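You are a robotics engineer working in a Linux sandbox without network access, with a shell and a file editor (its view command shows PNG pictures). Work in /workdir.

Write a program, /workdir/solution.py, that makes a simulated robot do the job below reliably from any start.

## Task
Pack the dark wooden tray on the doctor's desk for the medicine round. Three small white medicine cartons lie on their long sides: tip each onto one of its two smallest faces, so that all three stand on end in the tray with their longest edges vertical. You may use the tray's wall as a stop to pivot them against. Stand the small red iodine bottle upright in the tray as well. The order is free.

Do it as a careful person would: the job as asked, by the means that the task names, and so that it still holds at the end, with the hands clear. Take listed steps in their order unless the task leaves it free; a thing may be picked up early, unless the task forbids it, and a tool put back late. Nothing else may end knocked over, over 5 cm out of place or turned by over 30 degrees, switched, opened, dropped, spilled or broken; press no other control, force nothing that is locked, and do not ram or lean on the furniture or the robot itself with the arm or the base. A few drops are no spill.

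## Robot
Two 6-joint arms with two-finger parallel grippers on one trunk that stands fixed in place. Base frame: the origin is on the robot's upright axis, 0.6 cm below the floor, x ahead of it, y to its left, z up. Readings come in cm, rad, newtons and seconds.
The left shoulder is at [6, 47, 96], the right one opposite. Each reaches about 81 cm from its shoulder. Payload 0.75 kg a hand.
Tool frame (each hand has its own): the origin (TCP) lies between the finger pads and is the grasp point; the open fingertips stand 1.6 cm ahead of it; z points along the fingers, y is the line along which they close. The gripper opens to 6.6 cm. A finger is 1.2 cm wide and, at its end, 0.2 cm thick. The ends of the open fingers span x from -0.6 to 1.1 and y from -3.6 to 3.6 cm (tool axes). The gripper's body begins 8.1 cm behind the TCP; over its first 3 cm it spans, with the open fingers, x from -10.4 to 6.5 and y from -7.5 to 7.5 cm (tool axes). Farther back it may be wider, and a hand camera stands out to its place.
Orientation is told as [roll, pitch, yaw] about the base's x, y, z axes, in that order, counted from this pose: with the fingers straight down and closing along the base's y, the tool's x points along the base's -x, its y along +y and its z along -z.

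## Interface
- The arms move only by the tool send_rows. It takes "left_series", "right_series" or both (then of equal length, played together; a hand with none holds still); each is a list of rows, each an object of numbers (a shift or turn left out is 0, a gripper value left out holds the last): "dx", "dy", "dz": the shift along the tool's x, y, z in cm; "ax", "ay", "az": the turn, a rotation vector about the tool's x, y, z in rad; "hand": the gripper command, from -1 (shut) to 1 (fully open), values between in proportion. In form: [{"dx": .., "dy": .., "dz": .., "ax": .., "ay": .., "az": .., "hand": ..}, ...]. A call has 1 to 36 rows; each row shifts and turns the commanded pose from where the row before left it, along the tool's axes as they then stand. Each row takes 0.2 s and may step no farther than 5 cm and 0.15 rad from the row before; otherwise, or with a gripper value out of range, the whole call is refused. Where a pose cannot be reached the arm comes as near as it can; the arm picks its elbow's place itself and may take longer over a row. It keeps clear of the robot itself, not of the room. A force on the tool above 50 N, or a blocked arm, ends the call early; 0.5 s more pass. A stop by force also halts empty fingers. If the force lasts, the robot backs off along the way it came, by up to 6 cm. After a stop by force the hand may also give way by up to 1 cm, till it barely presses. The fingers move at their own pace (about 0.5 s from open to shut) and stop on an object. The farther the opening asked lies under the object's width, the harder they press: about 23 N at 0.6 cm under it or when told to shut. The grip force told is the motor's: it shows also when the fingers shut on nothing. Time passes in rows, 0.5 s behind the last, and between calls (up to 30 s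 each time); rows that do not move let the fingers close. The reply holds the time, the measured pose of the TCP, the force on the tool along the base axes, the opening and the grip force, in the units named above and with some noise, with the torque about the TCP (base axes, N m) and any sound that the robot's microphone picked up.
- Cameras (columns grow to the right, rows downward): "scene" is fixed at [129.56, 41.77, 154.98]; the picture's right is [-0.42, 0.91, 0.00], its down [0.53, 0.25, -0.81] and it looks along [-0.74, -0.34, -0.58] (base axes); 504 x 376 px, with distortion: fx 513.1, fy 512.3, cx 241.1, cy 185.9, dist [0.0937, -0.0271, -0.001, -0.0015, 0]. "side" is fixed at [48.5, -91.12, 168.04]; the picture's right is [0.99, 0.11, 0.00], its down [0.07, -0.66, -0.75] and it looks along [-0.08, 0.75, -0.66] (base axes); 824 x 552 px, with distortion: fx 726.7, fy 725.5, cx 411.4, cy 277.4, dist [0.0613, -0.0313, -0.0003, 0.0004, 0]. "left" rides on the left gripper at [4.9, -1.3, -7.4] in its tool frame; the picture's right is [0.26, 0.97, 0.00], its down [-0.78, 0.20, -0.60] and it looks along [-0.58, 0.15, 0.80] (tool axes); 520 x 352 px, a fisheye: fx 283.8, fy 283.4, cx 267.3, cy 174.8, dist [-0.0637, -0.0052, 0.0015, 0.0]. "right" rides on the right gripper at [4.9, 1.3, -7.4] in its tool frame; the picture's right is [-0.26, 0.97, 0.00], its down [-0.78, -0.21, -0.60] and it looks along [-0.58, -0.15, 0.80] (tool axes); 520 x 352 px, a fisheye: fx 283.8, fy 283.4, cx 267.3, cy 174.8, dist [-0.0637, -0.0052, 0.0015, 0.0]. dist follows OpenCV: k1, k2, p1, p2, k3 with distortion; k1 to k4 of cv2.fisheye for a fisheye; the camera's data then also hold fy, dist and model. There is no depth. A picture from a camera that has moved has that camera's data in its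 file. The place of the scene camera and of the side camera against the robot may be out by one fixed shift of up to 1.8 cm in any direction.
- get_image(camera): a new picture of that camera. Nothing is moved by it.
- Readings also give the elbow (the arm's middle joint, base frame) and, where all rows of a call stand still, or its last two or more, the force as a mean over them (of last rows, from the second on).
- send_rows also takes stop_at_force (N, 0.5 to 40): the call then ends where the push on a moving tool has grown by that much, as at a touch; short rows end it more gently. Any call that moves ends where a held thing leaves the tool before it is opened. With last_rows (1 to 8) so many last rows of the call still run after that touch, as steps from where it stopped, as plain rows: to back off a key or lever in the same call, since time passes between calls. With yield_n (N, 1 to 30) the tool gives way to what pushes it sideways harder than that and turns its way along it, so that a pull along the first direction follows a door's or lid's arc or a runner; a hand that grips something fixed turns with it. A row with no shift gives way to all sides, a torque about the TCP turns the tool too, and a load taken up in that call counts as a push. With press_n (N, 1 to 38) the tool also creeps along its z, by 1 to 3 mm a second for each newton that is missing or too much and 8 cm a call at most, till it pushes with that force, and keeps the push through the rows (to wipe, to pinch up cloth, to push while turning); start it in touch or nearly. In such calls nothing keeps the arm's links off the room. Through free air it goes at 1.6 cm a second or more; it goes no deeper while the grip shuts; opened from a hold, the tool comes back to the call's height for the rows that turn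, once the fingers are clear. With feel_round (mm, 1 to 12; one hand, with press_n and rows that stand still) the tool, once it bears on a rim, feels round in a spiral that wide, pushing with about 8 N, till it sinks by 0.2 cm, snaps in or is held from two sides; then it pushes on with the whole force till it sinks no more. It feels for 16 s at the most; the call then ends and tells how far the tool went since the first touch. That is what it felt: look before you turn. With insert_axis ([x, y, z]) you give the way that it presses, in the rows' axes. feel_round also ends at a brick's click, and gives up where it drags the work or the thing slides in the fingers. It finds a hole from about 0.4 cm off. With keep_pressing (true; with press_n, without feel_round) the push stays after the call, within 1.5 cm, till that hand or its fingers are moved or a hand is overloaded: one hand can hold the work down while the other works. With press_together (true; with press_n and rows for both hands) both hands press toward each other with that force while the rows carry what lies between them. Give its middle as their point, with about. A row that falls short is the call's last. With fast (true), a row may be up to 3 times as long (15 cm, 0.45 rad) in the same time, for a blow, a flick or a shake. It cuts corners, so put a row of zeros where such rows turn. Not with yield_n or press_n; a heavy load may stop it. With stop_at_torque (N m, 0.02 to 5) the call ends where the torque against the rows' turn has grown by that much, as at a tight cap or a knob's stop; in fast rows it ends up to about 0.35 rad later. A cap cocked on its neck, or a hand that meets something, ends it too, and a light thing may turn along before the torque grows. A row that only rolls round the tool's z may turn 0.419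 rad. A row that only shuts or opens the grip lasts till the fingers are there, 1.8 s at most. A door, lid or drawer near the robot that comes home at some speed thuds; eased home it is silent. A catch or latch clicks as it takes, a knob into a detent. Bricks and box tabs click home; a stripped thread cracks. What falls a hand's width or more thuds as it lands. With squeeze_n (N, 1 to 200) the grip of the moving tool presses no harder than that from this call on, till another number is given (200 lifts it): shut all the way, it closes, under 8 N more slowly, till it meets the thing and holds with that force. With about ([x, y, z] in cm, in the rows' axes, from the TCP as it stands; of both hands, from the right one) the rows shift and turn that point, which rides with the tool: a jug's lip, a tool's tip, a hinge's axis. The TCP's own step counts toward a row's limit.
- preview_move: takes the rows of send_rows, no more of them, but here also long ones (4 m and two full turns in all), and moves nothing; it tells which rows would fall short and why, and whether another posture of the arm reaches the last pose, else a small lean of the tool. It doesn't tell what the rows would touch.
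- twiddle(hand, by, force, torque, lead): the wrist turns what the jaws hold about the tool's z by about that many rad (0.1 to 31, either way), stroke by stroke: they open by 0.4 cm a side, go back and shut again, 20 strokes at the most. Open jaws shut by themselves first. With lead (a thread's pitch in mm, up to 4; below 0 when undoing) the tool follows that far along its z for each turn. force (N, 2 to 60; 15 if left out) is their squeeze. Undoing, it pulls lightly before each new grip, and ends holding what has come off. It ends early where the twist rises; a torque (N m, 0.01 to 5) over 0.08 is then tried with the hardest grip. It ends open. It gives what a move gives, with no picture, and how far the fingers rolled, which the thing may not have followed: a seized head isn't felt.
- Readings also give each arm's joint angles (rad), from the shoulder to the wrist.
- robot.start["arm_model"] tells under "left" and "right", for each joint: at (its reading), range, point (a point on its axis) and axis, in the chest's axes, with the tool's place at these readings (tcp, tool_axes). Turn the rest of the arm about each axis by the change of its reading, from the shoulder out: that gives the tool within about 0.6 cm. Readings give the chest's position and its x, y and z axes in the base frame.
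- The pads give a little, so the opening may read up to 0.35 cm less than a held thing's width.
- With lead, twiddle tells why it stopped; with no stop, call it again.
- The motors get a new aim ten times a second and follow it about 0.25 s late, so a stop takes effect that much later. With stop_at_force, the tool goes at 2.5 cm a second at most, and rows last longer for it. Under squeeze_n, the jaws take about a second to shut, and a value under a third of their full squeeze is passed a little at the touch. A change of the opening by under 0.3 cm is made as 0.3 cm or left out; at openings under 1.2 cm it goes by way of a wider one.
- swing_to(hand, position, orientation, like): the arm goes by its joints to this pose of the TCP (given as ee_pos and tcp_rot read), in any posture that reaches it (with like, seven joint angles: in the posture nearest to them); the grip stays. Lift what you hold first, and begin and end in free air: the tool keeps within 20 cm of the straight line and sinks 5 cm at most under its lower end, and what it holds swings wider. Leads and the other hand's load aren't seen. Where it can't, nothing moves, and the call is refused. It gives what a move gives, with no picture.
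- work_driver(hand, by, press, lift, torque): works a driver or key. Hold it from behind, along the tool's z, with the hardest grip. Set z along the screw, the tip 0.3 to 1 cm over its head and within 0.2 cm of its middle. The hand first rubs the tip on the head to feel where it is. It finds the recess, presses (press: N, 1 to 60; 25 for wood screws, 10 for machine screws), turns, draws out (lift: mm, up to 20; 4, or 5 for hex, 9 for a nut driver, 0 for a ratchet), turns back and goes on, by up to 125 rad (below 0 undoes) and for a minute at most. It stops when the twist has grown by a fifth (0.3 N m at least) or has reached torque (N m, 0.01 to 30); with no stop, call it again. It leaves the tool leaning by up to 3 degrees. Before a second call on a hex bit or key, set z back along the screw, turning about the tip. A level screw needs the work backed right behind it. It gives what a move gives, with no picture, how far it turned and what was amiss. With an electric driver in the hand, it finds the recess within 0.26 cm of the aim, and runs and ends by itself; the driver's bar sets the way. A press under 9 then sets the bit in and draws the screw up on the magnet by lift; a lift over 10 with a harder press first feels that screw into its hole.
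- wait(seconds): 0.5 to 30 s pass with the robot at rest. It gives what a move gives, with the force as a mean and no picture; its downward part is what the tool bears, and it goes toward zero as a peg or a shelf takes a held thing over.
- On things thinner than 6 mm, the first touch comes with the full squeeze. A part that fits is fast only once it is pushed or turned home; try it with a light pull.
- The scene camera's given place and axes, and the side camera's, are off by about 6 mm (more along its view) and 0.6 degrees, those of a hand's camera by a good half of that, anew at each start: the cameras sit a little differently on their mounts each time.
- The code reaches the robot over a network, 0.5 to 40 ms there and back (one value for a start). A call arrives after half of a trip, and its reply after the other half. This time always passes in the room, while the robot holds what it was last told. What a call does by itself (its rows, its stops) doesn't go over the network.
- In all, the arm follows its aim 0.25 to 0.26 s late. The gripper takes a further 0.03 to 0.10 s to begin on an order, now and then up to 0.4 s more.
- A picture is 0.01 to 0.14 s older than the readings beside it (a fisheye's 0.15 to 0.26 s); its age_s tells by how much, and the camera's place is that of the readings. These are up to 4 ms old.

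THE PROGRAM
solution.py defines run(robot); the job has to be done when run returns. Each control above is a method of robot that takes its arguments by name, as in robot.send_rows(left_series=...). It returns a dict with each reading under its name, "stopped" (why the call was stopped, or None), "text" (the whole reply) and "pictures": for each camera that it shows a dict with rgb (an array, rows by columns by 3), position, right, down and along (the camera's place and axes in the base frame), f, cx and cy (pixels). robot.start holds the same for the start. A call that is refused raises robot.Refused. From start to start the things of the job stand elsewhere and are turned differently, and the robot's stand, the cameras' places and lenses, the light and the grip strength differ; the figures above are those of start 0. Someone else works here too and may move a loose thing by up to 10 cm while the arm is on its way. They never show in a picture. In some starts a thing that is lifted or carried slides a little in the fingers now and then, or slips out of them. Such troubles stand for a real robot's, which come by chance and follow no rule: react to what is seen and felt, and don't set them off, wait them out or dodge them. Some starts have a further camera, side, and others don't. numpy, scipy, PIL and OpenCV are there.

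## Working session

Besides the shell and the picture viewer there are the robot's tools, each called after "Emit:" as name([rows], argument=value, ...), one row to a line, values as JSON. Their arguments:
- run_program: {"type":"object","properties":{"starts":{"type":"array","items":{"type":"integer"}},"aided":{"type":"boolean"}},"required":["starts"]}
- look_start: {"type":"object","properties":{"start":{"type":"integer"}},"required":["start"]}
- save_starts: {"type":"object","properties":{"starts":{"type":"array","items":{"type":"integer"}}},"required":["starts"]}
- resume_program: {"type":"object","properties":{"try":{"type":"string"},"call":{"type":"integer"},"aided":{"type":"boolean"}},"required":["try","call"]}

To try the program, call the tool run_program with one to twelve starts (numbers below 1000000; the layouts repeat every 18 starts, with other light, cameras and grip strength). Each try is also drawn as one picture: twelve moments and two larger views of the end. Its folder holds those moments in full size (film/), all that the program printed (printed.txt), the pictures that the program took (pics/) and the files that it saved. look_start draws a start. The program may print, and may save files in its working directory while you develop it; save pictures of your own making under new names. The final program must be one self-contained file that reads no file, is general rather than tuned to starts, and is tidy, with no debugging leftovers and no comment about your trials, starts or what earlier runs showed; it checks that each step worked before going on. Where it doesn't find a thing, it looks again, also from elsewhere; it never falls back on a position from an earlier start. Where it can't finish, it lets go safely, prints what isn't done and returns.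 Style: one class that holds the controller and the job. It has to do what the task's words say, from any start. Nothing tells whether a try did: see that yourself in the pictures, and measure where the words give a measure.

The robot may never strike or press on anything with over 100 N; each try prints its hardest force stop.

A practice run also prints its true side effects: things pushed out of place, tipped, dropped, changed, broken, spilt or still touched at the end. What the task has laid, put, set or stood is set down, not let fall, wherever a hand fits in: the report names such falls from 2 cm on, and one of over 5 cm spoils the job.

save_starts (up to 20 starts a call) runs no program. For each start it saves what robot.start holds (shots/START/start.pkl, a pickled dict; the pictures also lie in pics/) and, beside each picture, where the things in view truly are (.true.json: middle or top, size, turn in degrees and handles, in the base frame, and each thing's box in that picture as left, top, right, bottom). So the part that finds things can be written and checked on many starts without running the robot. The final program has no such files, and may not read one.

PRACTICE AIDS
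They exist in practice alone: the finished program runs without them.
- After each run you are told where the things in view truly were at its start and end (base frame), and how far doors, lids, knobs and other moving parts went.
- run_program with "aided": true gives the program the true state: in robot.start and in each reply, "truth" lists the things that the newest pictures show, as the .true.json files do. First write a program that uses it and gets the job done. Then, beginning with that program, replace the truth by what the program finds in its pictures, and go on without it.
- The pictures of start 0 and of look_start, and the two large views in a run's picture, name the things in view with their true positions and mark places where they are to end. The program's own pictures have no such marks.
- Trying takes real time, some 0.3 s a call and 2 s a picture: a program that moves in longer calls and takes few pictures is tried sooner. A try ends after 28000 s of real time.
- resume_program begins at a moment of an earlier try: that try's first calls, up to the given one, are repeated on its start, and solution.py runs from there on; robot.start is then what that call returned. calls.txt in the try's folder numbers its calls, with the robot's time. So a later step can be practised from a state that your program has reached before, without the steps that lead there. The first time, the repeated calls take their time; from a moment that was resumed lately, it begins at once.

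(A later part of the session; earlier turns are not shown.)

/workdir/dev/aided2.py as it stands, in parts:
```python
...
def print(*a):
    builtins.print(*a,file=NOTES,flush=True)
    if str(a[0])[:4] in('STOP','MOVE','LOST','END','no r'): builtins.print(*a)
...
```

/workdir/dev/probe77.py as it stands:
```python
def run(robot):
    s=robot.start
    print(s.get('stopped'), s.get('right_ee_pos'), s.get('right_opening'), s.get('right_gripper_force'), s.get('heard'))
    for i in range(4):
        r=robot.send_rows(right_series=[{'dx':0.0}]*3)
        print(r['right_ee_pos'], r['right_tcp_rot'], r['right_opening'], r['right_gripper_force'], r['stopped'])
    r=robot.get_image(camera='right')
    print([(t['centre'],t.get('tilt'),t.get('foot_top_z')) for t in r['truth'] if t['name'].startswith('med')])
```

Emit:
resume_program(try="077_start126", call=150, aided=true)

```text
start 126: the program ran to its end; ended at 249 s after 5 calls; force stops 0; side effects: sample box is still touched; picture: runs/080_start126/film.png
truly, at the start (base frame, cm): medicine box middle [41.1, -18.9, 77.1], turned 51.0 degrees; wooden tray middle [59.0, 1.8, 77.8], turned -87.0 degrees; medicine box middle [38.2, -5.0, 77.1], turned 57.0 degrees; medicine box middle [41.1, 5.0, 77.1], turned 63.0 degrees; iodine bottle middle [36.0, 12.6, 78.8], turned -72.0 degrees; wooden tray top [59.0, 1.8, 75.9], turned -87.0 degrees; mouse mat middle [60.3, 2.5, 74.7], turned -157.0 degrees
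truly, at the end (base frame, cm): medicine box middle [41.3, -18.8, 77.3], turned 51.0 degrees; wooden tray middle [59.0, 1.8, 77.8], turned -87.0 degrees; medicine box middle [64.7, 5.2, 79.8], turned -151.0 degrees; medicine box middle [61.6, -4.9, 79.8], turned 29.0 degrees; iodine bottle middle [36.0, 12.6, 78.8], turned -72.0 degrees; wooden tray top [59.0, 1.8, 75.9], turned -87.0 degrees; mouse mat middle [60.3, 2.5, 74.7], turned -157.0 degrees; desk upper drawer middle [49.6, 10.3, 59.9], slid to 0.0 (shut 0.0, open 33.0); keyboard nine key middle [73.7, 12.7, 76.4], slid to -0.0 (shut 0.0, open 0.2); keyboard six key middle [73.7, 14.8, 76.3], slid to -0.0 (shut 0.0, open 0.2); keyboard eight key middle [75.8, 12.8, 76.4], slid to -0.0 (shut 0.0, open 0.2)
truly, parts that move: desk upper drawer slides from 0 (shut) to 330 (open) mm: 0 at the start, 0 to 0 on the way, 0 at the end; keyboard nine key slides from 0 (shut) to 2 (open) mm: -0 at the start, -0 to -0 on the way, -0 at the end; keyboard six key slides from 0 (shut) to 2 (open) mm: -0 at the start, -0 to -0 on the way, -0 at the end; keyboard eight key slides from 0 (shut) to 2 (open) mm: -0 at the start, -0 to -0 on the way, -0 at the end; keyboard three key slides from 0 (shut) to 2 (open) mm: -0 at the start, -0 to -0 on the way, -0 at the end; keyboard five key slides from 0 (shut) to 2 (open) mm: -0 at the start, -0 to -0 on the way, -0 at the end; keyboard two key slides from 0 (shut) to 2 (open) mm: -0 at the start, -0 to -0 on the way, -0 at the end; keyboard seven key slides from 0 (shut) to 2 (open) mm: -0 at the start, -0 to -0 on the way, -0 at the end
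None [43.37, -16.95, 78.75] 2.95 4.7 None
[43.37, -16.95, 78.75] [-0.04, 0.344, 0.874] 2.95 4.6 None
[43.37, -16.95, 78.75] [-0.04, 0.344, 0.874] 2.95 4.9 None
[43.37, -16.95, 78.75] [-0.04, 0.344, 0.874] 2.95 4.9 None
[43.37, -16.95, 78.75] [-0.04, 0.344, 0.874] 2.95 4.9 None
[([41.3, -18.8, 77.3], 0, [74.8, 79.8]), ([64.7, 5.2, 79.8], 90, [75.9, 83.7]), ([61.6, -4.9, 79.8], 90, [75.9, 83.7])]
```

```bash
cd /workdir && cp solution.py dev/probe77.py && cp dev/clean_077.py solution.py
```

```text
(no output)
```

```bash
cd /workdir && cmp solution.py dev/clean.py && wc -l solution.py
```

```text
1415 solution.py
```

Emit:
run_program(starts=[131,132,133,134,135,136,137,138,139,140,141,142])

```text
start 131: the program ran to its end; ended at 566 s after 313 calls; force stops 0; side effects: none; picture: runs/081_start131/film.png
truly, at the start (base frame, cm): medicine box middle [28.0, -17.9, 77.0], turned 66.0 degrees; wooden tray middle [51.5, 0.7, 77.7], turned -92.0 degrees; medicine box middle [36.3, -1.3, 77.0], turned -96.0 degrees; medicine box middle [28.9, -5.5, 77.0], turned -145.0 degrees; iodine bottle middle [30.1, 22.2, 78.7], turned -171.0 degrees; wooden tray top [51.5, 0.7, 75.8], turned -92.0 degrees; mouse mat middle [52.8, 1.3, 74.6], turned -162.0 degrees; keyboard nine key middle [67.2, 10.2, 76.3], slid to -0.0 (shut 0.0, open 0.2); keyboard six key middle [67.3, 12.3, 76.2], slid to -0.0 (shut 0.0, open 0.2); keyboard three key middle [67.5, 14.4, 76.1], slid to -0.0 (shut 0.0, open 0.2)
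truly, at the end (base frame, cm): medicine box middle [57.9, -6.7, 79.7], turned -84.0 degrees; wooden tray middle [52.4, 0.5, 77.7], turned -91.0 degrees; medicine box middle [57.7, 3.7, 79.7], turned 96.0 degrees; medicine box middle [47.2, 7.4, 79.7], turned 96.0 degrees; iodine bottle middle [47.5, -6.7, 80.0], turned -111.0 degrees; wooden tray top [52.4, 0.5, 75.8], turned -91.0 degrees
truly, parts that move: keyboard nine key slides from 0 (shut) to 2 (open) mm: -0 at the start, -0 to -0 on the way, -0 at the end; keyboard six key slides from 0 (shut) to 2 (open) mm: -0 at the start, -0 to -0 on the way, -0 at the end; keyboard three key slides from 0 (shut) to 2 (open) mm: -0 at the start, -0 to -0 on the way, -0 at the end; desk upper drawer slides from 0 (shut) to 330 (open) mm: 0 at the start, 0 to 0 on the way, 0 at the end; keyboard eight key slides from 0 (shut) to 2 (open) mm: -0 at the start, -0 to -0 on the way, -0 at the end; keyboard five key slides from 0 (shut) to 2 (open) mm: -0 at the start, -0 to -0 on the way, -0 at the end; keyboard seven key slides from 0 (shut) to 2 (open) mm: -0 at the start, -0 to -0 on the way, -0 at the end; keyboard two key slides from 0 (shut) to 2 (open) mm: -0 at the start, -0 to -0 on the way, -0 at the end
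All three cartons and the bottle stand in the tray.

start 132: the program ran to its end; ended at 410 s after 237 calls; force stops 0; side effects: none; picture: runs/081_start132/film.png
truly, at the start (base frame, cm): medicine box middle [42.3, -12.5, 76.7], turned 79.0 degrees; wooden tray middle [58.5, -2.3, 77.4], turned -95.0 degrees; medicine box middle [42.9, 1.0, 76.7], turned 63.0 degrees; medicine box middle [41.7, 11.4, 76.7], turned -144.0 degrees; iodine bottle middle [37.5, 20.3, 78.5], turned 8.0 degrees; wooden tray top [58.5, -2.3, 75.6], turned -95.0 degrees; mouse mat middle [59.9, -1.7, 74.4], turned -165.0 degrees; desk upper drawer middle [50.4, 7.5, 59.5], slid to 0.0 (shut 0.0, open 33.0); keyboard three key middle [75.1, 10.7, 75.9], slid to -0.0 (shut 0.0, open 0.2); keyboard six key middle [74.9, 8.6, 76.0], slid to -0.0 (shut 0.0, open 0.2); keyboard nine key middle [74.6, 6.5, 76.1], slid to -0.0 (shut 0.0, open 0.2)
truly, at the end (base frame, cm): medicine box middle [53.0, -8.8, 79.4], turned -168.0 degrees; wooden tray middle [58.5, -2.3, 77.4], turned -95.0 degrees; medicine box middle [63.8, -6.1, 79.4], turned 12.0 degrees; medicine box middle [59.2, 2.4, 79.4], turned -168.0 degrees; iodine bottle middle [53.8, -2.0, 79.8], turned 83.0 degrees; wooden tray top [58.5, -2.3, 75.6], turned -95.0 degrees
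truly, parts that move: desk upper drawer slides from 0 (shut) to 330 (open) mm: 0 at the start, 0 to 0 on the way, 0 at the end; keyboard three key slides from 0 (shut) to 2 (open) mm: -0 at the start, -0 to -0 on the way, -0 at the end; keyboard six key slides from 0 (shut) to 2 (open) mm: -0 at the start, -0 to -0 on the way, -0 at the end; keyboard nine key slides from 0 (shut) to 2 (open) mm: -0 at the start, -0 to -0 on the way, -0 at the end; keyboard eight key slides from 0 (shut) to 2 (open) mm: -0 at the start, -0 to -0 on the way, -0 at the end; keyboard five key slides from 0 (shut) to 2 (open) mm: -0 at the start, -0 to -0 on the way, -0 at the end; keyboard two key slides from 0 (shut) to 2 (open) mm: -0 at the start, -0 to -0 on the way, -0 at the end; keyboard seven key slides from 0 (shut) to 2 (open) mm: -0 at the start, -0 to -0 on the way, -0 at the end
All three cartons and the bottle stand in the tray.

start 133: the program ran to its end; ended at 451 s after 256 calls; force stops 0; side effects: none; picture: runs/081_start133/film.png
truly, at the start (base frame, cm): medicine box middle [35.2, -17.8, 77.5], turned -122.0 degrees; wooden tray middle [52.7, 4.6, 78.2], turned -83.0 degrees; medicine box middle [31.4, -5.2, 77.5], turned -54.0 degrees; medicine box middle [34.1, 5.0, 77.5], turned -53.0 degrees; iodine bottle middle [28.0, 15.4, 79.2], turned 120.0 degrees; wooden tray top [52.7, 4.6, 76.3], turned -83.0 degrees; mouse mat middle [53.9, 5.4, 75.1], turned -153.0 degrees; keyboard three key middle [66.3, 20.6, 76.6], slid to -0.0 (shut 0.0, open 0.2); keyboard six key middle [66.5, 18.5, 76.7], slid to -0.0 (shut 0.0, open 0.2); keyboard nine key middle [66.7, 16.4, 76.8], slid to -0.0 (shut 0.0, open 0.2); keyboard two key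 middle [68.4, 20.8, 76.6], slid to -0.0 (shut 0.0, open 0.2); keyboard five key middle [68.6, 18.7, 76.7], slid to -0.0 (shut 0.0, open 0.2); keyboard eight key middle [68.8, 16.6, 76.8], slid to -0.0 (shut 0.0, open 0.2); desk upper drawer middle [42.7, 12.5, 60.3], slid to 0.0 (shut 0.0, open 33.0); pen middle [67.5, 28.6, 75.5], turned -173.0 degrees; keyboard one key middle [70.5, 21.0, 76.6], slid to -0.0 (shut 0.0, open 0.2)
truly, at the end (base frame, cm): medicine box middle [47.3, 7.7, 80.2], turned 171.0 degrees; wooden tray middle [52.7, 4.6, 78.2], turned -83.0 degrees; medicine box middle [48.8, -2.8, 80.2], turned 171.0 degrees; medicine box middle [58.5, 1.9, 80.2], turned 171.0 degrees; iodine bottle middle [53.3, 11.4, 80.5], turned -141.0 degrees; wooden tray top [52.7, 4.6, 76.3], turned -83.0 degrees
truly, parts that move: keyboard three key slides from 0 (shut) to 2 (open) mm: -0 at the start, -0 to -0 on the way, -0 at the end; keyboard six key slides from 0 (shut) to 2 (open) mm: -0 at the start, -0 to -0 on the way, -0 at the end; keyboard nine key slides from 0 (shut) to 2 (open) mm: -0 at the start, -0 to -0 on the way, -0 at the end; keyboard two key slides from 0 (shut) to 2 (open) mm: -0 at the start, -0 to -0 on the way, -0 at the end; keyboard five key slides from 0 (shut) to 2 (open) mm: -0 at the start, -0 to -0 on the way, -0 at the end; keyboard eight key slides from 0 (shut) to 2 (open) mm: -0 at the start, -0 to -0 on the way, -0 at the end; desk upper drawer slides from 0 (shut) to 330 (open) mm: 0 at the start, 0 to 0 on the way, 0 at the end; keyboard one key slides from 0 (shut) to 2 (open) mm: -0 at the start, -0 to -0 on the way, -0 at the end
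All three cartons and the bottle stand in the tray.

start 134: the program ran to its end; ended at 416 s after 236 calls; force stops 0; side effects: none; picture: runs/081_start134/film.png
truly, at the start (base frame, cm): medicine box middle [38.4, -21.6, 76.9], turned -176.0 degrees; wooden tray middle [58.2, -8.4, 77.6], turned -96.0 degrees; medicine box middle [38.4, -12.7, 76.9], turned 5.0 degrees; medicine box middle [37.6, -2.1, 76.9], turned 38.0 degrees; iodine bottle middle [41.8, 7.3, 78.7], turned 127.0 degrees; wooden tray top [58.2, -8.4, 75.8], turned -96.0 degrees
truly, at the end (base frame, cm): medicine box middle [54.2, -0.5, 79.6], turned -139.0 degrees; wooden tray middle [58.2, -8.4, 77.6], turned -96.0 degrees; medicine box middle [53.1, -11.2, 79.6], turned 41.0 degrees; medicine box middle [60.8, -4.9, 79.6], turned 41.0 degrees; iodine bottle middle [62.9, -15.3, 80.0], turned 92.0 degrees; wooden tray top [58.2, -8.4, 75.8], turned -96.0 degrees
truly, parts that move: desk upper drawer slides from 0 (shut) to 330 (open) mm: 0 at the start, 0 to 0 on the way, 0 at the end; keyboard nine key slides from 0 (shut) to 2 (open) mm: -0 at the start, -0 to -0 on the way, -0 at the end; keyboard six key slides from 0 (shut) to 2 (open) mm: -0 at the start, -0 to -0 on the way, -0 at the end; keyboard three key slides from 0 (shut) to 2 (open) mm: -0 at the start, -0 to -0 on the way, -0 at the end; keyboard eight key slides from 0 (shut) to 2 (open) mm: -0 at the start, -0 to -0 on the way, -0 at the end; keyboard five key slides from 0 (shut) to 2 (open) mm: -0 at the start, -0 to -0 on the way, -0 at the end; keyboard two key slides from 0 (shut) to 2 (open) mm: -0 at the start, -0 to -0 on the way, -0 at the end; keyboard seven key slides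 from 0 (shut) to 2 (open) mm: -0 at the start, -0 to -0 on the way, -0 at the end
All three cartons and the bottle stand in the tray.

start 135: the program ran to its end; ended at 402 s after 228 calls; force stops 0; side effects: none; picture: runs/081_start135/film.png
truly, at the start (base frame, cm): medicine box middle [33.9, -17.7, 76.3], turned -66.0 degrees; wooden tray middle [50.7, -0.2, 77.0], turned -87.0 degrees; medicine box middle [30.1, -8.5, 76.3], turned -130.0 degrees; medicine box middle [30.4, 2.9, 76.3], turned 114.0 degrees; iodine bottle middle [25.4, 19.5, 78.0], turned -137.0 degrees; wooden tray top [50.7, -0.2, 75.1], turned -87.0 degrees; mouse mat middle [51.9, 0.5, 73.9], turned -157.0 degrees; keyboard three key middle [65.4, 14.8, 75.4], slid to -0.0 (shut 0.0, open 0.2)
truly, at the end (base frame, cm): medicine box middle [46.1, -3.8, 79.0], turned -16.0 degrees; wooden tray middle [50.7, -0.2, 77.0], turned -87.0 degrees; medicine box middle [55.8, 6.7, 79.0], turned -16.0 degrees; medicine box middle [56.3, -3.3, 79.0], turned -16.0 degrees; iodine bottle middle [44.6, 6.4, 79.3], turned -33.0 degrees; wooden tray top [50.7, -0.2, 75.1], turned -87.0 degrees
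truly, parts that move: keyboard three key slides from 0 (shut) to 2 (open) mm: -0 at the start, -0 to -0 on the way, -0 at the end; desk upper drawer slides from 0 (shut) to 330 (open) mm: 0 at the start, 0 to 0 on the way, 0 at the end; keyboard nine key slides from 0 (shut) to 2 (open) mm: -0 at the start, -0 to -0 on the way, -0 at the end; keyboard six key slides from 0 (shut) to 2 (open) mm: -0 at the start, -0 to -0 on the way, -0 at the end; keyboard eight key slides from 0 (shut) to 2 (open) mm: -0 at the start, -0 to -0 on the way, -0 at the end; keyboard five key slides from 0 (shut) to 2 (open) mm: -0 at the start, -0 to -0 on the way, -0 at the end; keyboard two key slides from 0 (shut) to 2 (open) mm: -0 at the start, -0 to -0 on the way, -0 at the end; keyboard seven key slides from 0 (shut) to 2 (open) mm: -0 at the start, -0 to -0 on the way, -0 at the end
All three cartons and the bottle stand in the tray.

start 136: the program ran to its end; ended at 418 s after 237 calls; force stops 0; side effects: none; picture: runs/081_start136/film.png
truly, at the start (base frame, cm): medicine box middle [33.0, -13.5, 76.6], turned 171.0 degrees; wooden tray middle [56.9, -0.9, 77.2], turned -95.0 degrees; medicine box middle [33.4, -4.0, 76.6], turned -93.0 degrees; medicine box middle [38.6, 10.5, 76.6], turned 173.0 degrees; iodine bottle middle [34.2, 23.2, 78.3], turned 88.0 degrees; wooden tray top [56.9, -0.9, 75.4], turned -95.0 degrees; mouse mat middle [58.3, -0.4, 74.2], turned -165.0 degrees; keyboard three key middle [73.5, 12.1, 75.7], slid to -0.0 (shut 0.0, open 0.2); keyboard six key middle [73.3, 10.0, 75.8], slid to -0.0 (shut 0.0, open 0.2); keyboard nine key middle [73.0, 7.9, 75.9], slid to -0.0 (shut 0.0, open 0.2); keyboard two key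 middle [75.6, 11.8, 75.7], slid to -0.0 (shut 0.0, open 0.2); desk upper drawer middle [48.7, 8.8, 59.4], slid to 0.0 (shut 0.0, open 33.0); keyboard five key middle [75.3, 9.7, 75.8], slid to -0.0 (shut 0.0, open 0.2); pen middle [76.3, 19.6, 74.6], turned 175.0 degrees; keyboard eight key middle [75.1, 7.7, 75.9], slid to -0.0 (shut 0.0, open 0.2); keyboard zero key middle [77.9, 13.7, 75.6], slid to -0.0 (shut 0.0, open 0.2)
truly, at the end (base frame, cm): medicine box middle [59.4, 2.6, 79.2], turned -16.0 degrees; wooden tray middle [56.9, -0.9, 77.2], turned -95.0 degrees; medicine box middle [58.4, -7.6, 79.2], turned 164.0 degrees; medicine box middle [51.8, -4.0, 79.2], turned 164.0 degrees; iodine bottle middle [53.0, 5.7, 79.6], turned 50.0 degrees
truly, parts that move: keyboard three key slides from 0 (shut) to 2 (open) mm: -0 at the start, -0 to -0 on the way, -0 at the end; keyboard six key slides from 0 (shut) to 2 (open) mm: -0 at the start, -0 to -0 on the way, -0 at the end; keyboard nine key slides from 0 (shut) to 2 (open) mm: -0 at the start, -0 to -0 on the way, -0 at the end; keyboard two key slides from 0 (shut) to 2 (open) mm: -0 at the start, -0 to -0 on the way, -0 at the end; desk upper drawer slides from 0 (shut) to 330 (open) mm: 0 at the start, 0 to 0 on the way, 0 at the end; keyboard five key slides from 0 (shut) to 2 (open) mm: -0 at the start, -0 to -0 on the way, -0 at the end; keyboard eight key slides from 0 (shut) to 2 (open) mm: -0 at the start, -0 to -0 on the way, -0 at the end; keyboard zero key slides from 0 (shut) to 2 (open) mm: -0 at the start, -0 to -0 on the way, -0 at the end
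All three cartons and the bottle stand in the tray.

start 137: the program ran to its end; ended at 414 s after 235 calls; force stops 0; side effects: none; picture: runs/081_start137/film.png
truly, at the start (base frame, cm): medicine box middle [28.2, -18.5, 76.6], turned 16.0 degrees; wooden tray middle [51.7, -5.4, 77.3], turned -94.0 degrees; medicine box middle [33.6, -6.1, 76.6], turned 74.0 degrees; medicine box middle [27.9, 0.8, 76.6], turned 96.0 degrees; iodine bottle middle [36.7, 18.3, 78.3], turned -70.0 degrees; wooden tray top [51.7, -5.4, 75.4], turned -94.0 degrees; mouse mat middle [53.1, -4.9, 74.2], turned -164.0 degrees
truly, at the end (base frame, cm): medicine box middle [53.8, -2.8, 79.3], turned 176.0 degrees; wooden tray middle [51.7, -5.4, 77.3], turned -94.0 degrees; medicine box middle [56.9, -12.7, 79.3], turned -4.0 degrees; medicine box middle [46.5, -11.7, 79.3], turned -4.0 degrees; iodine bottle middle [46.2, 1.7, 79.6], turned -51.0 degrees
truly, parts that move: desk upper drawer slides from 0 (shut) to 330 (open) mm: 0 at the start, 0 to 0 on the way, 0 at the end; keyboard three key slides from 0 (shut) to 2 (open) mm: -0 at the start, -0 to -0 on the way, -0 at the end; keyboard six key slides from 0 (shut) to 2 (open) mm: -0 at the start, -0 to -0 on the way, -0 at the end; keyboard nine key slides from 0 (shut) to 2 (open) mm: -0 at the start, -0 to -0 on the way, -0 at the end; keyboard two key slides from 0 (shut) to 2 (open) mm: -0 at the start, -0 to -0 on the way, -0 at the end; keyboard five key slides from 0 (shut) to 2 (open) mm: -0 at the start, -0 to -0 on the way, -0 at the end; keyboard eight key slides from 0 (shut) to 2 (open) mm: -0 at the start, -0 to -0 on the way, -0 at the end; keyboard zero key slides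 from 0 (shut) to 2 (open) mm: -0 at the start, -0 to -0 on the way, -0 at the end
All three cartons and the bottle stand in the tray.

start 138: the program ran to its end; ended at 421 s after 238 calls; force stops 0; side effects: none; picture: runs/081_start138/film.png
truly, at the start (base frame, cm): medicine box middle [32.4, -12.3, 77.2], turned 64.0 degrees; wooden tray middle [49.8, -2.0, 77.9], turned -91.0 degrees; medicine box middle [27.9, -1.4, 77.2], turned -162.0 degrees; medicine box middle [28.2, 7.1, 77.2], turned 108.0 degrees; iodine bottle middle [29.6, 18.1, 79.0], turned -51.0 degrees; wooden tray top [49.8, -2.0, 76.0], turned -91.0 degrees; mouse mat middle [51.1, -1.4, 74.9], turned -161.0 degrees; keyboard six key middle [65.3, 10.0, 76.5], slid to -0.0 (shut 0.0, open 0.2); keyboard three key middle [65.4, 12.1, 76.4], slid to -0.0 (shut 0.0, open 0.2); keyboard nine key middle [65.2, 7.9, 76.6], slid to -0.0 (shut 0.0, open 0.2); keyboard five key middle [67.4, 9.9, 76.5], slid to -0.0 (shut 0.0, open 0.2); keyboard two key middle [67.5, 12.0, 76.4], slid to -0.0 (shut 0.0, open 0.2); keyboard eight key middle [67.3, 7.8, 76.6], slid to -0.0 (shut 0.0, open 0.2); pen middle [67.6, 19.9, 75.2], turned 179.0 degrees; keyboard four key middle [69.5, 9.8, 76.5], slid to -0.0 (shut 0.0, open 0.2); keyboard one key middle [69.6, 11.9, 76.4], slid to -0.0 (shut 0.0, open 0.2)
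truly, at the end (base frame, cm): medicine box middle [44.5, -5.4, 79.9], turned -21.0 degrees; wooden tray middle [49.8, -2.0, 77.9], turned -91.0 degrees; medicine box middle [55.5, 4.7, 79.9], turned -21.0 degrees; medicine box middle [55.3, -5.4, 79.9], turned -21.0 degrees; iodine bottle middle [45.2, 5.1, 80.3], turned 31.0 degrees; wooden tray top [49.8, -2.0, 76.0], turned -91.0 degrees
truly, parts that move: keyboard six key slides from 0 (shut) to 2 (open) mm: -0 at the start, -0 to -0 on the way, -0 at the end; keyboard three key slides from 0 (shut) to 2 (open) mm: -0 at the start, -0 to -0 on the way, -0 at the end; keyboard nine key slides from 0 (shut) to 2 (open) mm: -0 at the start, -0 to -0 on the way, -0 at the end; keyboard five key slides from 0 (shut) to 2 (open) mm: -0 at the start, -0 to -0 on the way, -0 at the end; keyboard two key slides from 0 (shut) to 2 (open) mm: -0 at the start, -0 to -0 on the way, -0 at the end; keyboard eight key slides from 0 (shut) to 2 (open) mm: -0 at the start, -0 to -0 on the way, -0 at the end; keyboard four key slides from 0 (shut) to 2 (open) mm: -0 at the start, -0 to -0 on the way, -0 at the end; keyboard one key slides from 0 (shut) to 2 (open) mm: -0 at the start, -0 to -0 on the way, -0 at the end
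All three cartons and the bottle stand in the tray.

start 139: the program ran to its end; ended at 421 s after 237 calls; force stops 0; side effects: none; picture: runs/081_start139/film.png
truly, at the start (base frame, cm): medicine box middle [37.4, -21.5, 77.2], turned -163.0 degrees; wooden tray middle [58.7, -1.3, 77.8], turned -94.0 degrees; medicine box middle [34.6, -1.1, 77.2], turned 86.0 degrees; medicine box middle [38.4, 7.6, 77.2], turned 160.0 degrees; iodine bottle middle [51.0, 20.2, 78.9], turned -102.0 degrees; wooden tray top [58.7, -1.3, 76.0], turned -94.0 degrees; mouse mat middle [60.0, -0.7, 74.8], turned -164.0 degrees; desk upper drawer middle [50.3, 8.3, 60.0], slid to 0.0 (shut 0.0, open 33.0)
truly, at the end (base frame, cm): medicine box middle [60.5, -8.3, 79.8], turned 165.0 degrees; wooden tray middle [58.7, -1.3, 77.8], turned -94.0 degrees; medicine box middle [61.2, 2.3, 79.8], turned -15.0 degrees; medicine box middle [53.8, -4.5, 79.8], turned 165.0 degrees; iodine bottle middle [54.1, 5.6, 80.2], turned -48.0 degrees; wooden tray top [58.7, -1.3, 76.0], turned -94.0 degrees
truly, parts that move: desk upper drawer slides from 0 (shut) to 330 (open) mm: 0 at the start, 0 to 0 on the way, 0 at the end; keyboard nine key slides from 0 (shut) to 2 (open) mm: -0 at the start, -0 to -0 on the way, -0 at the end; keyboard six key slides from 0 (shut) to 2 (open) mm: -0 at the start, -0 to -0 on the way, -0 at the end; keyboard three key slides from 0 (shut) to 2 (open) mm: -0 at the start, -0 to -0 on the way, -0 at the end; keyboard eight key slides from 0 (shut) to 2 (open) mm: -0 at the start, -0 to -0 on the way, -0 at the end; keyboard five key slides from 0 (shut) to 2 (open) mm: -0 at the start, -0 to -0 on the way, -0 at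 the end; desk lower drawer slides from 0 (shut) to 330 (open) mm: 0 at the start, 0 to 0 on the way, 0 at the end; keyboard two key slides from 0 (shut) to 2 (open) mm: -0 at the start, -0 to -0 on the way, -0 at the end
All three cartons and the bottle stand in the tray.

start 140: the program ran to its end; ended at 458 s after 261 calls; force stops 0; side effects: none; picture: runs/081_start140/film.png
truly, at the start (base frame, cm): medicine box middle [30.0, -16.2, 76.2], turned 95.0 degrees; wooden tray middle [52.3, -4.1, 76.9], turned -96.0 degrees; medicine box middle [30.3, -3.2, 76.2], turned 21.0 degrees; medicine box middle [34.2, 7.4, 76.2], turned -84.0 degrees; iodine bottle middle [30.7, 17.7, 78.0], turned -9.0 degrees; wooden tray top [52.3, -4.1, 75.1], turned -96.0 degrees; mouse mat middle [53.6, -3.6, 73.9], turned -166.0 degrees
truly, at the end (base frame, cm): medicine box middle [54.9, -0.6, 78.9], turned -22.0 degrees; wooden tray middle [52.3, -4.1, 76.9], turned -96.0 degrees; medicine box middle [46.7, -6.4, 78.9], turned 158.0 degrees; medicine box middle [57.0, -11.3, 78.9], turned 158.0 degrees; iodine bottle middle [46.6, 4.1, 79.3], turned -54.0 degrees; wooden tray top [52.3, -4.1, 75.1], turned -96.0 degrees
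truly, parts that move: desk upper drawer slides from 0 (shut) to 330 (open) mm: 0 at the start, 0 to 0 on the way, 0 at the end; keyboard nine key slides from 0 (shut) to 2 (open) mm: -0 at the start, -0 to -0 on the way, -0 at the end; keyboard six key slides from 0 (shut) to 2 (open) mm: -0 at the start, -0 to -0 on the way, -0 at the end; keyboard three key slides from 0 (shut) to 2 (open) mm: -0 at the start, -0 to -0 on the way, -0 at the end; keyboard eight key slides from 0 (shut) to 2 (open) mm: -0 at the start, -0 to -0 on the way, -0 at the end; keyboard five key slides from 0 (shut) to 2 (open) mm: -0 at the start, -0 to -0 on the way, -0 at the end; keyboard two key slides from 0 (shut) to 2 (open) mm: -0 at the start, -0 to -0 on the way, -0 at the end; keyboard seven key slides from 0 (shut) to 2 (open) mm: -0 at the start, -0 to -0 on the way, -0 at the end
All three cartons and the bottle stand in the tray.

start 141: the program ran to its end; ended at 410 s after 233 calls; force stops 0; side effects: none; picture: runs/081_start141/film.png
truly, at the start (base frame, cm): medicine box middle [37.3, -20.9, 76.2], turned -137.0 degrees; wooden tray middle [56.0, -3.7, 76.8], turned -93.0 degrees; medicine box middle [38.6, -10.2, 76.2], turned -96.0 degrees; medicine box middle [34.5, -1.2, 76.2], turned -1.0 degrees; iodine bottle middle [39.0, 12.7, 77.9], turned 103.0 degrees; wooden tray top [56.0, -3.7, 75.0], turned -93.0 degrees; mouse mat middle [57.4, -3.2, 73.8], turned -163.0 degrees
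truly, at the end (base frame, cm): medicine box middle [61.5, -7.2, 78.8], turned 12.0 degrees; wooden tray middle [56.0, -3.7, 76.8], turned -93.0 degrees; medicine box middle [50.9, -10.0, 78.8], turned 12.0 degrees; medicine box middle [51.5, 3.7, 78.8], turned -168.0 degrees; iodine bottle middle [54.6, -3.9, 79.2], turned 38.0 degrees; wooden tray top [56.0, -3.7, 75.0], turned -93.0 degrees
truly, parts that move: desk upper drawer slides from 0 (shut) to 330 (open) mm: 0 at the start, 0 to 0 on the way, 0 at the end; keyboard nine key slides from 0 (shut) to 2 (open) mm: -0 at the start, -0 to -0 on the way, -0 at the end; keyboard six key slides from 0 (shut) to 2 (open) mm: -0 at the start, -0 to -0 on the way, -0 at the end; keyboard eight key slides from 0 (shut) to 2 (open) mm: -0 at the start, -0 to -0 on the way, -0 at the end; keyboard seven key slides from 0 (shut) to 2 (open) mm: -0 at the start, -0 to -0 on the way, -0 at the end; keyboard five key slides from 0 (shut) to 2 (open) mm: -0 at the start, -0 to -0 on the way, -0 at the end; keyboard three key slides from 0 (shut) to 2 (open) mm: -0 at the start, -0 to -0 on the way, -0 at the end; keyboard print key slides from 0 (shut) to 2 (open) mm: -0 at the start, -0 to -0 on the way, -0 at the end
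All three cartons and the bottle stand in the tray.

start 142: the program ran to its end; ended at 419 s after 242 calls; force stops 0; side effects: none; picture: runs/081_start142/film.png
truly, at the start (base frame, cm): medicine box middle [31.0, -6.0, 76.5], turned -11.0 degrees; wooden tray middle [51.3, 2.2, 77.1], turned -84.0 degrees; medicine box middle [29.7, 1.6, 76.5], turned -177.0 degrees; medicine box middle [31.1, 9.1, 76.5], turned -79.0 degrees; iodine bottle middle [36.0, 23.5, 78.2], turned -94.0 degrees; wooden tray top [51.3, 2.2, 75.3], turned -84.0 degrees; mouse mat middle [52.5, 3.0, 74.1], turned -154.0 degrees; desk upper drawer middle [41.5, 10.3, 59.3], slid to 0.0 (shut 0.0, open 33.0); keyboard nine key middle [65.5, 13.8, 75.8], slid to -0.0 (shut 0.0, open 0.2)
truly, at the end (base frame, cm): medicine box middle [56.9, -0.5, 79.1], turned 164.0 degrees; wooden tray middle [51.3, 2.2, 77.1], turned -84.0 degrees; medicine box middle [46.6, -1.9, 79.1], turned -16.0 degrees; medicine box middle [56.0, 9.5, 79.1], turned -16.0 degrees; iodine bottle middle [44.5, 9.3, 79.5], turned -51.0 degrees; wooden tray top [51.3, 2.2, 75.3], turned -84.0 degrees
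truly, parts that move: desk upper drawer slides from 0 (shut) to 330 (open) mm: 0 at the start, 0 to 0 on the way, 0 at the end; keyboard nine key slides from 0 (shut) to 2 (open) mm: -0 at the start, -0 to -0 on the way, -0 at the end; keyboard six key slides from 0 (shut) to 2 (open) mm: -0 at the start, -0 to -0 on the way, -0 at the end; keyboard eight key slides from 0 (shut) to 2 (open) mm: -0 at the start, -0 to -0 on the way, -0 at the end; keyboard three key slides from 0 (shut) to 2 (open) mm: -0 at the start, -0 to -0 on the way, -0 at the end; keyboard five key slides from 0 (shut) to 2 (open) mm: -0 at the start, -0 to -0 on the way, -0 at the end; keyboard seven key slides from 0 (shut) to 2 (open) mm: -0 at the start, -0 to -0 on the way, -0 at the end; keyboard two key slides from 0 (shut) to 2 (open) mm: -0 at the start, -0 to -0 on the way, -0 at the end
All three cartons and the bottle stand in the tray.
```

View /workdir/runs/081_start131/film.png

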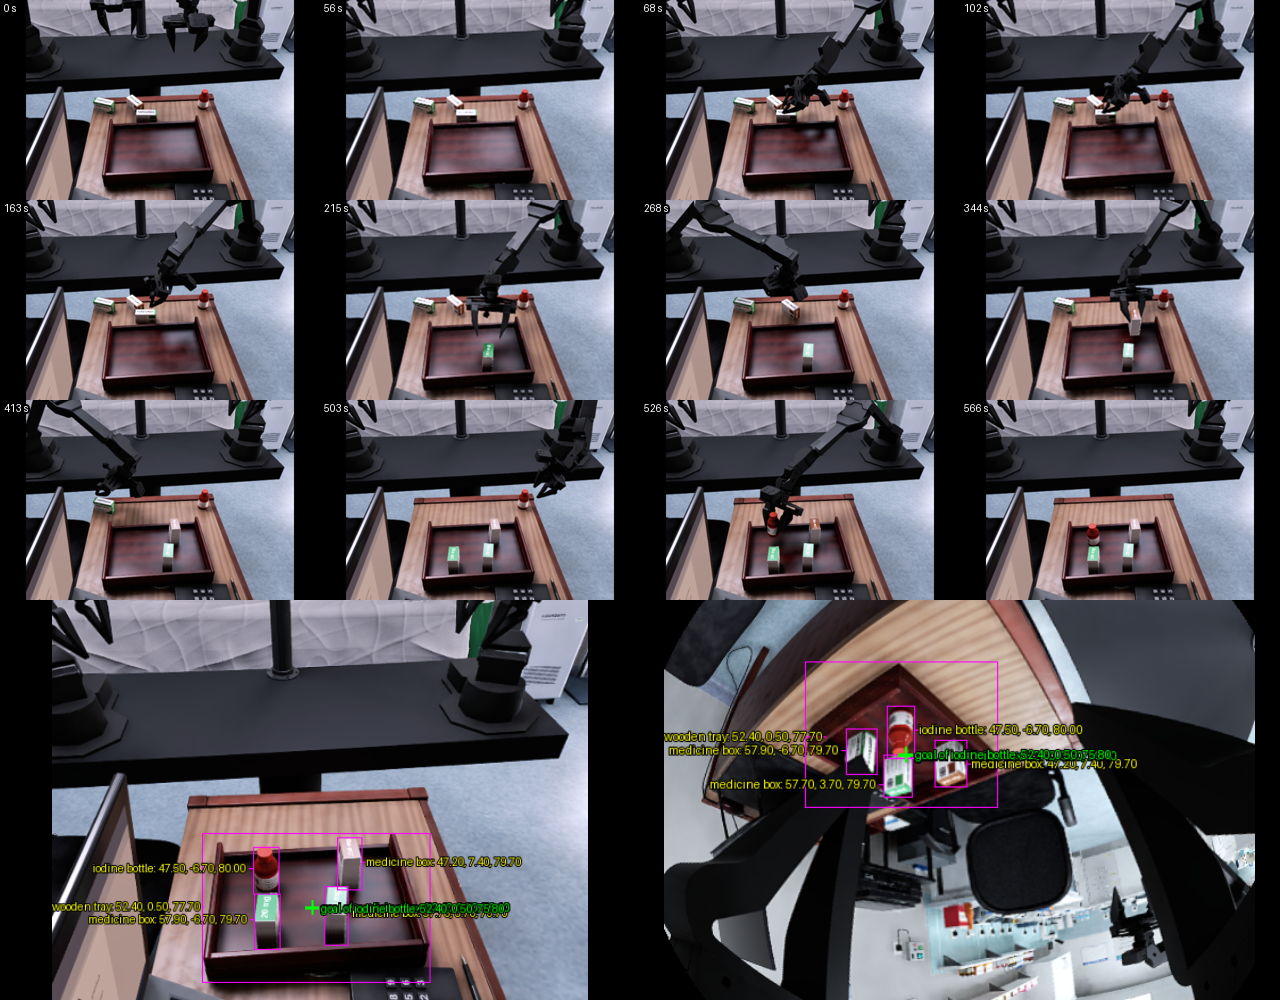

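```bash
cd /workdir/runs && awk '$2>55 && $2<135' 081_start131/calls.txt | tr '\n' ';'; echo; ls 081_start131/pics | grep png | head -44 | tr '\n' ' '
```

```text
19 56.5 s send_rows;20 62.7 s send_rows;21 62.7 s get_image;22 62.8 s get_image;23 62.8 s get_image;24 62.8 s get_image;25 65.0 s send_rows;26 66.1 s send_rows;27 68.3 s send_rows;28 68.3 s get_image;29 68.3 s get_image;30 68.4 s get_image;31 68.4 s get_image;32 71.1 s send_rows;33 72.7 s send_rows;34 74.0 s send_rows;35 74.0 s get_image;36 76.6 s send_rows;37 77.7 s send_rows;38 77.7 s get_image;39 79.5 s send_rows;40 80.8 s send_rows;41 82.0 s send_rows;42 83.1 s send_rows;43 84.2 s send_rows;44 85.4 s send_rows;45 86.5 s send_rows;46 87.6 s send_rows;47 89.0 s send_rows;48 90.6 s send_rows;49 92.1 s send_rows;50 93.7 s send_rows;51 95.0 s send_rows;52 96.5 s send_rows;53 98.1 s send_rows;54 99.6 s send_rows;55 102.1 s send_rows;56 103.5 s send_rows;57 109.6 s send_rows;58 111.2 s send_rows;59 113.5 s send_rows;60 113.5 s get_image;61 116.3 s send_rows;62 116.3 s get_image;63 118.8 s send_rows;64 118.9 s get_image;65 121.4 s send_rows;66 121.4 s get_image;67 124.2 s send_rows;68 124.2 s get_image;69 126.8 s send_rows;70 126.8 s get_image;71 126.8 s get_image;72 126.8 s get_image;
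000_left.png 000_right.png 000_scene.png 000_side.png 008_left.png 010_left.png 013_left.png 015_right.png 018_right.png 020_right.png 021_scene.png 022_side.png 027_scene.png 028_right.png 029_left.png 030_side.png 035_scene.png 036_right.png 037_left.png 038_side.png 043_left.png 046_left.png 074_left.png 077_left.png 079_left.png 081_right.png 084_right.png 086_right.png 087_scene.png 088_side.png 092_scene.png 093_right.png 094_left.png 095_side.png 097_scene.png 098_right.png 099_left.png 100_side.png 105_left.png 109_left.png 114_scene.png 115_right.png 116_left.png 117_side.png 
```

```bash
cd /workdir/runs && python - <<'E'
import cv2,numpy as np
a=[cv2.imread('081_start131/pics/'+f+'_left.png') for f in ['037','043','046','099','105','109']]
cv2.imwrite('/workdir/dev/s131.png',np.vstack([np.hstack(a[:3]),np.hstack(a[3:])]))
E
```

```text
(no output)
```

View /workdir/dev/s131.png

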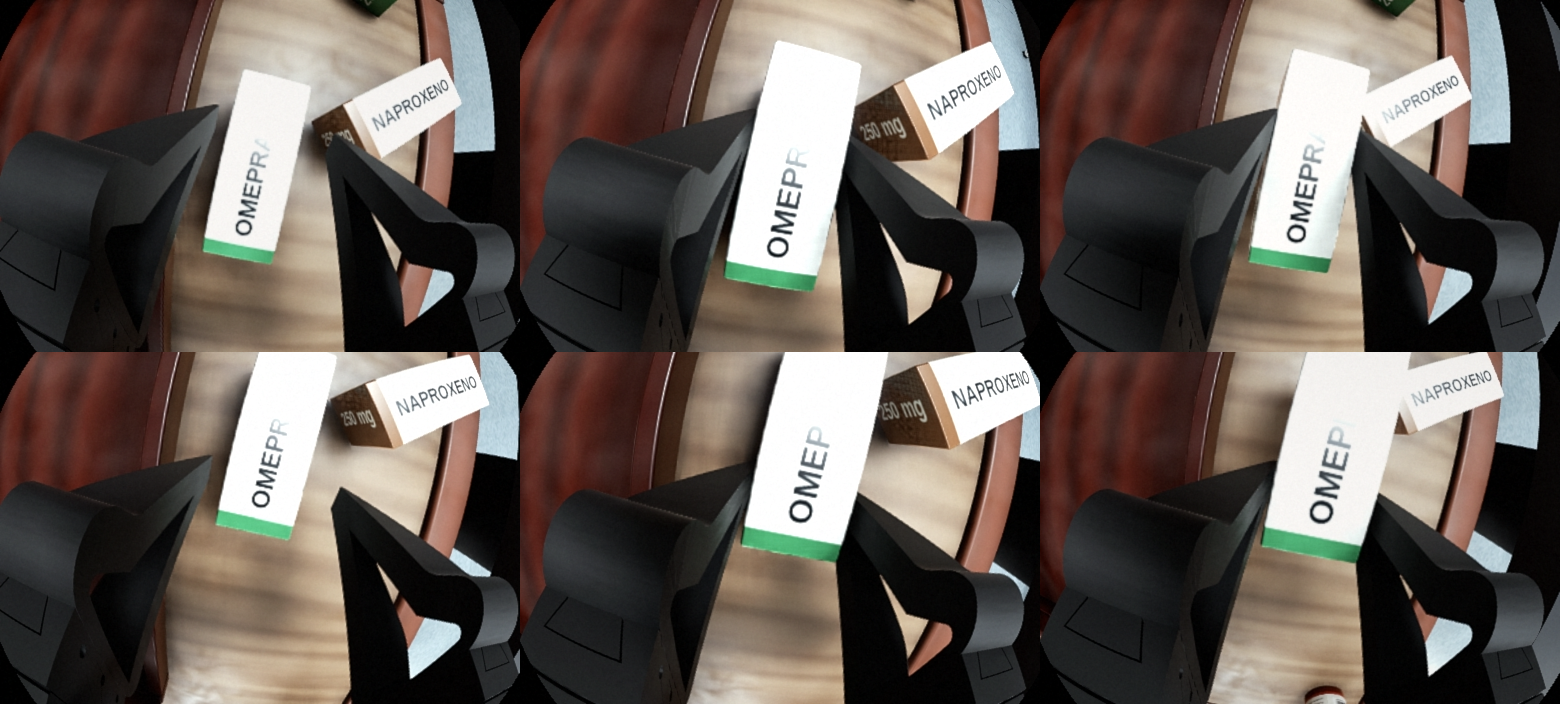

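```bash
cd /workdir && cat > solution.py <<'E'
def run(robot):
    s=robot.start
    print(s.get('stopped'), s.get('left_ee_pos'), s.get('left_opening'), s.get('left_gripper_force'))
E
sed -n 1,135p dev/p2_plan.py
```

```text
    # ------------------------------------------------------------------ the scene as solids

    def in_tray(self, point):
        x, y, _ = ((point - self.tray.p) @ self.tray.R).T
        return (abs(x) < TRAY_X) & (abs(y) < TRAY_Y)

    def resting(self, kind, posture, x, y, heading):
        """A thing that rests at a spot, on the desk or on the tray's floor."""
        axes = about_z(heading) @ POSTURE[posture]
        p = np.array([x, y, self.tray.p[2] + abs(axes[2]) @ HALF[kind]])
        p[2] += TRAY_FLOOR * self.in_tray(p)
        return Record(kind=kind, posture=posture, p=p, R=axes, half=HALF[kind], round=kind == "bottle")

    def stands_in_tray(self, thing):
        return thing.posture == "end" and self.in_tray(thing.p)

    def packed(self, thing):
        """Whether a thing stands in the tray, and hasn't merely landed there after a slip."""
        set_down = any(np.linalg.norm(thing.p - spot) < 2.5 for spot in self.set_spots)
        return self.stands_in_tray(thing) and (set_down or thing.kind not in self.slipped)

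    def fallen(self, thing):
        return thing.posture != "end" and self.in_tray(thing.p)

    def tray_walls(self):
        x, y, w = TRAY_X, TRAY_Y, TRAY_WALL
        return [block(self.tray, (-x, -y, TRAY_FOOT), (w - x, y, TRAY_FRONT)),
                block(self.tray, (x - w, -y, TRAY_FOOT), (x, y, TRAY_RIM)),
                block(self.tray, (-x, -y, TRAY_FOOT), (x, w - y, TRAY_RIM)),
                block(self.tray, (-x, y - w, TRAY_FOOT), (x, y, TRAY_RIM))]

    def ledge(self):
        return block(self.tray, (-DESK_FRONT - 2, -30, 0), (-DESK_FRONT + 1.3, 30, DESK_LEDGE))

    def supports(self):
        return [block(self.tray, (-60, -80, -20), (80, 80, 0)), self.ledge(),
                block(self.tray, (-TRAY_X, -TRAY_Y, 0), (TRAY_X, TRAY_Y, TRAY_FLOOR))]

    def all_but(self, thing):
        return [other for other in self.things if other is not thing]

    def loads(self):
        return [self.grip.thing] if self.grip else []

    def fixtures(self, arm):
        """What an arm always has to keep clear of: the tray's walls, the desk's far part and the robot."""
        idle = self.forward(self.other(arm), self.other(arm).home)
        return self.tray_walls() + [block(self.tray, (TRAY_X + 4, -60, 0), (80, 60, 60)),
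                                    block(pose(DECK[0], EYE), -DECK[1] - 1.5, DECK[1] + 1.5),
                                    block(idle, (-15, -12, -27), (10, 12, 5))]

    def hand_parts(self, opening):
        """Surface points, in tool axes, of each convex part of the hand."""
        return self.body + [(finger + [0, opening / 2, 0]) * [1, way, 1] for way in (-1, 1) for finger in self.finger]

    def hand_cloud(self, tools, opening):
        """Points on the hand at these poses, with the room that each needs for the hand's errors."""
        points = np.vstack(self.hand_parts(opening))
        need = 0.3 + 0.07 * np.hypot(points[:, 0], points[:, 2])
        return Record(points=np.array([tool.p + points @ tool.R.T for tool in tools], np.float32), need=need, rooms={})

    @staticmethod
    def load_cloud(kind, places):
        """Points on a thing at these poses."""
        x, y, z = HALF[kind] * ([0.9, 0.9, 1] if kind == "bottle" else 1)
        points = lattice((-x, x, -y, y, -z), (-x, x, -y, y, z), 1.8)
        return Record(points=np.array([place.p + points @ place.R.T for place in places]), need=0.0, rooms={})

    @staticmethod
    def room(cloud, solids):
        """For each pose of a cloud, the room that is left between it and the solids."""
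        for solid in solids:
            if id(solid) not in cloud.rooms:
                cloud.rooms[id(solid)] = solid, (distance(cloud.points, solid) - cloud.need).min(axis=1)
        return np.min([cloud.rooms[id(solid)][1] for solid in solids] + [np.full(len(cloud.points), 99.0)], axis=0)

    # ------------------------------------------------------------------ planning

    @staticmethod
    def merit(room, enough):
        """Zero for enough room, falling ever faster below that, and minus infinity for none."""
        return np.where(room > 0, -np.maximum(1 - room / enough, 0) ** 2, -np.inf)

    def pose_merit(self, arm, tool):
        """Merit of a tool pose by the joints' room on the way down to it, and by earlier setbacks there."""
        low, high = (self.joints_for(arm, raised(tool, height)) - arm.errors[:6] * JOINT_ERROR for height in (0, 7.5))
        if abs(high - low).max() > 1.2:
            return -np.inf
        setbacks = sum(np.linalg.norm(tool.p - other.p) < 2 and abs(tool.R - other.R).max() < 0.3
                       for other in self.setbacks)
        return self.merit(min(self.joint_room(low), self.joint_room(high)), 0.25) - setbacks

    @staticmethod
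    def grip_shapes(thing, arm):
        """Ways to put the jaws round a thing: (heading, lean, width, offset of the TCP from its middle, merit)."""
        if thing.posture == "end" and thing.round:
            outward = math.atan2(*(thing.p - arm.shoulder)[1::-1])
            return [(outward + swing, lean, 4.0, height * UP, merit)
                    for height, merit in ((-1.2, 0), (-0.6, -1.2), (0.0, -2))
                    for swing in np.radians([0, -25, 25, -50, 50, -80, 80]) for lean in np.radians([10, 22, 35, 50])]
        if thing.posture == "end":
            return [(math.atan2(*(way * thing.R[1::-1, 1])), lean, 3.0, 2.0 * UP, 0)
                    for way in (-1, 1) for lean in np.radians([-22, 0, 22, 35, 50])]
        if thing.round:
            width, holds = 4.0, [(0.5, 0.3, 0), (-1.0, 0.3, -0.5), (0.0, 0.9, -0.5)]
        else:
            width, top = (3.0, 2.5) if thing.posture == "side" else (5.0, 1.5)
            deep = max(top - 1.4, 0.5)
            holds = [(0.6, deep, 0), (1.9, deep, -0.4), (1.9, top - 0.3, -1.3), (0.0, top - 0.3, -1),
                     (3.0, top - 0.8, -1.3), (-2.5, top - 0.8, -1.3)]
        return [(math.atan2(end[1], end[0]), lean, width,
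                 (thing.R[:, 2] if thing.round else end) * along + above * UP, merit)
                for end in (thing.R[:, 2], -thing.R[:, 2]) for along, above, merit in holds
                for lean in np.radians([-44, -36, -28, -20, 0, 20])]

    def grips(self, thing):
        """The ways in which a hand can take a thing, were there no other loose things."""
        found = []
        for arm in self.arms.values():
            fixtures = self.fixtures(arm)
            for heading, lean, width, offset, merit in self.grip_shapes(thing, arm):
                tool = pose(thing.p + offset, tool_axes(heading, lean))
                merit += self.pose_merit(arm, tool)
                if np.isinf(merit) or self.room(self.hand_cloud([tool], FULL_OPENING), self.supports())[0] < -0.4:
                    continue
                way_in = [tool, raised(tool, 3), backed_off(tool, 3), backed_off(tool, HOVER["pick"])]
                for opening in {min(width + gap, FULL_OPENING) for gap in (1.3, 1.9, 2.6, 3.6)}:
                    cloud = self.hand_cloud(way_in, opening)
                    found.append(Record(arm=arm, thing=thing, tool=tool, width=width, opening=opening, cloud=cloud,
                                        room=self.room(cloud, fixtures).min(), merit=merit,
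                                        held=chain(inverse(tool), thing)))
        return found

    def grip_merit(self, grip, others, give):
        """Merit of a grip among loose things, which the hand's margin may overlap by give."""
```

Emit:
resume_program(try="081_start131", call=53)

```text
start 131: the program ran to its end; ended at 98 s after 0 calls; force stops 0; side effects: sample box is still touched; picture: runs/082_start131/film.png
truly, at the start (base frame, cm): medicine box middle [28.0, -17.9, 77.0], turned 66.0 degrees; wooden tray middle [51.5, 0.7, 77.7], turned -92.0 degrees; medicine box middle [36.3, -1.3, 77.0], turned -96.0 degrees; medicine box middle [28.9, -5.5, 77.0], turned -145.0 degrees; iodine bottle middle [30.1, 22.2, 78.7], turned -171.0 degrees; wooden tray top [51.5, 0.7, 75.8], turned -92.0 degrees; mouse mat middle [52.8, 1.3, 74.6], turned -162.0 degrees; keyboard nine key middle [67.2, 10.2, 76.3], slid to -0.0 (shut 0.0, open 0.2); keyboard six key middle [67.3, 12.3, 76.2], slid to -0.0 (shut 0.0, open 0.2); keyboard three key middle [67.5, 14.4, 76.1], slid to -0.0 (shut 0.0, open 0.2)
truly, at the end (base frame, cm): medicine box middle [28.0, -17.9, 77.0], turned 66.0 degrees; wooden tray middle [51.5, 0.7, 77.7], turned -92.0 degrees; medicine box middle [36.1, -1.7, 77.0], turned -96.0 degrees; medicine box middle [28.9, -5.5, 77.0], turned -145.0 degrees; iodine bottle middle [30.1, 22.2, 78.7], turned -171.0 degrees; wooden tray top [51.5, 0.7, 75.8], turned -92.0 degrees; mouse mat middle [52.8, 1.3, 74.6], turned -162.0 degrees; keyboard nine key middle [67.2, 10.2, 76.3], slid to -0.0 (shut 0.0, open 0.2); keyboard six key middle [67.3, 12.3, 76.2], slid to -0.0 (shut 0.0, open 0.2); keyboard eight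 key middle [69.3, 10.1, 76.3], slid to -0.0 (shut 0.0, open 0.2); keyboard three key middle [67.5, 14.4, 76.1], slid to -0.0 (shut 0.0, open 0.2); keyboard five key middle [69.4, 12.2, 76.2], slid to -0.0 (shut 0.0, open 0.2); keyboard two key middle [69.6, 14.3, 76.1], slid to -0.0 (shut 0.0, open 0.2); keyboard seven key middle [71.4, 9.9, 76.3], slid to -0.0 (shut 0.0, open 0.2); keyboard four key middle [71.5, 12.0, 76.2], slid to -0.0 (shut 0.0, open 0.2); keyboard one key middle [71.6, 14.1, 76.1], slid to -0.0 (shut 0.0, open 0.2)
truly, parts that move: keyboard nine key slides from 0 (shut) to 2 (open) mm: -0 at the start, -0 to -0 on the way, -0 at the end; keyboard six key slides from 0 (shut) to 2 (open) mm: -0 at the start, -0 to -0 on the way, -0 at the end; keyboard three key slides from 0 (shut) to 2 (open) mm: -0 at the start, -0 to -0 on the way, -0 at the end; keyboard eight key slides from 0 (shut) to 2 (open) mm: -0 at the start, -0 to -0 on the way, -0 at the end; keyboard five key slides from 0 (shut) to 2 (open) mm: -0 at the start, -0 to -0 on the way, -0 at the end; keyboard seven key slides from 0 (shut) to 2 (open) mm: -0 at the start, -0 to -0 on the way, -0 at the end; keyboard two key slides from 0 (shut) to 2 (open) mm: -0 at the start, -0 to -0 on the way, -0 at the end; keyboard four key slides from 0 (shut) to 2 (open) mm: -0 at the start, -0 to -0 on the way, -0 at the end
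None [35.84, -1.55, 76.8] 2.97 4.7
```

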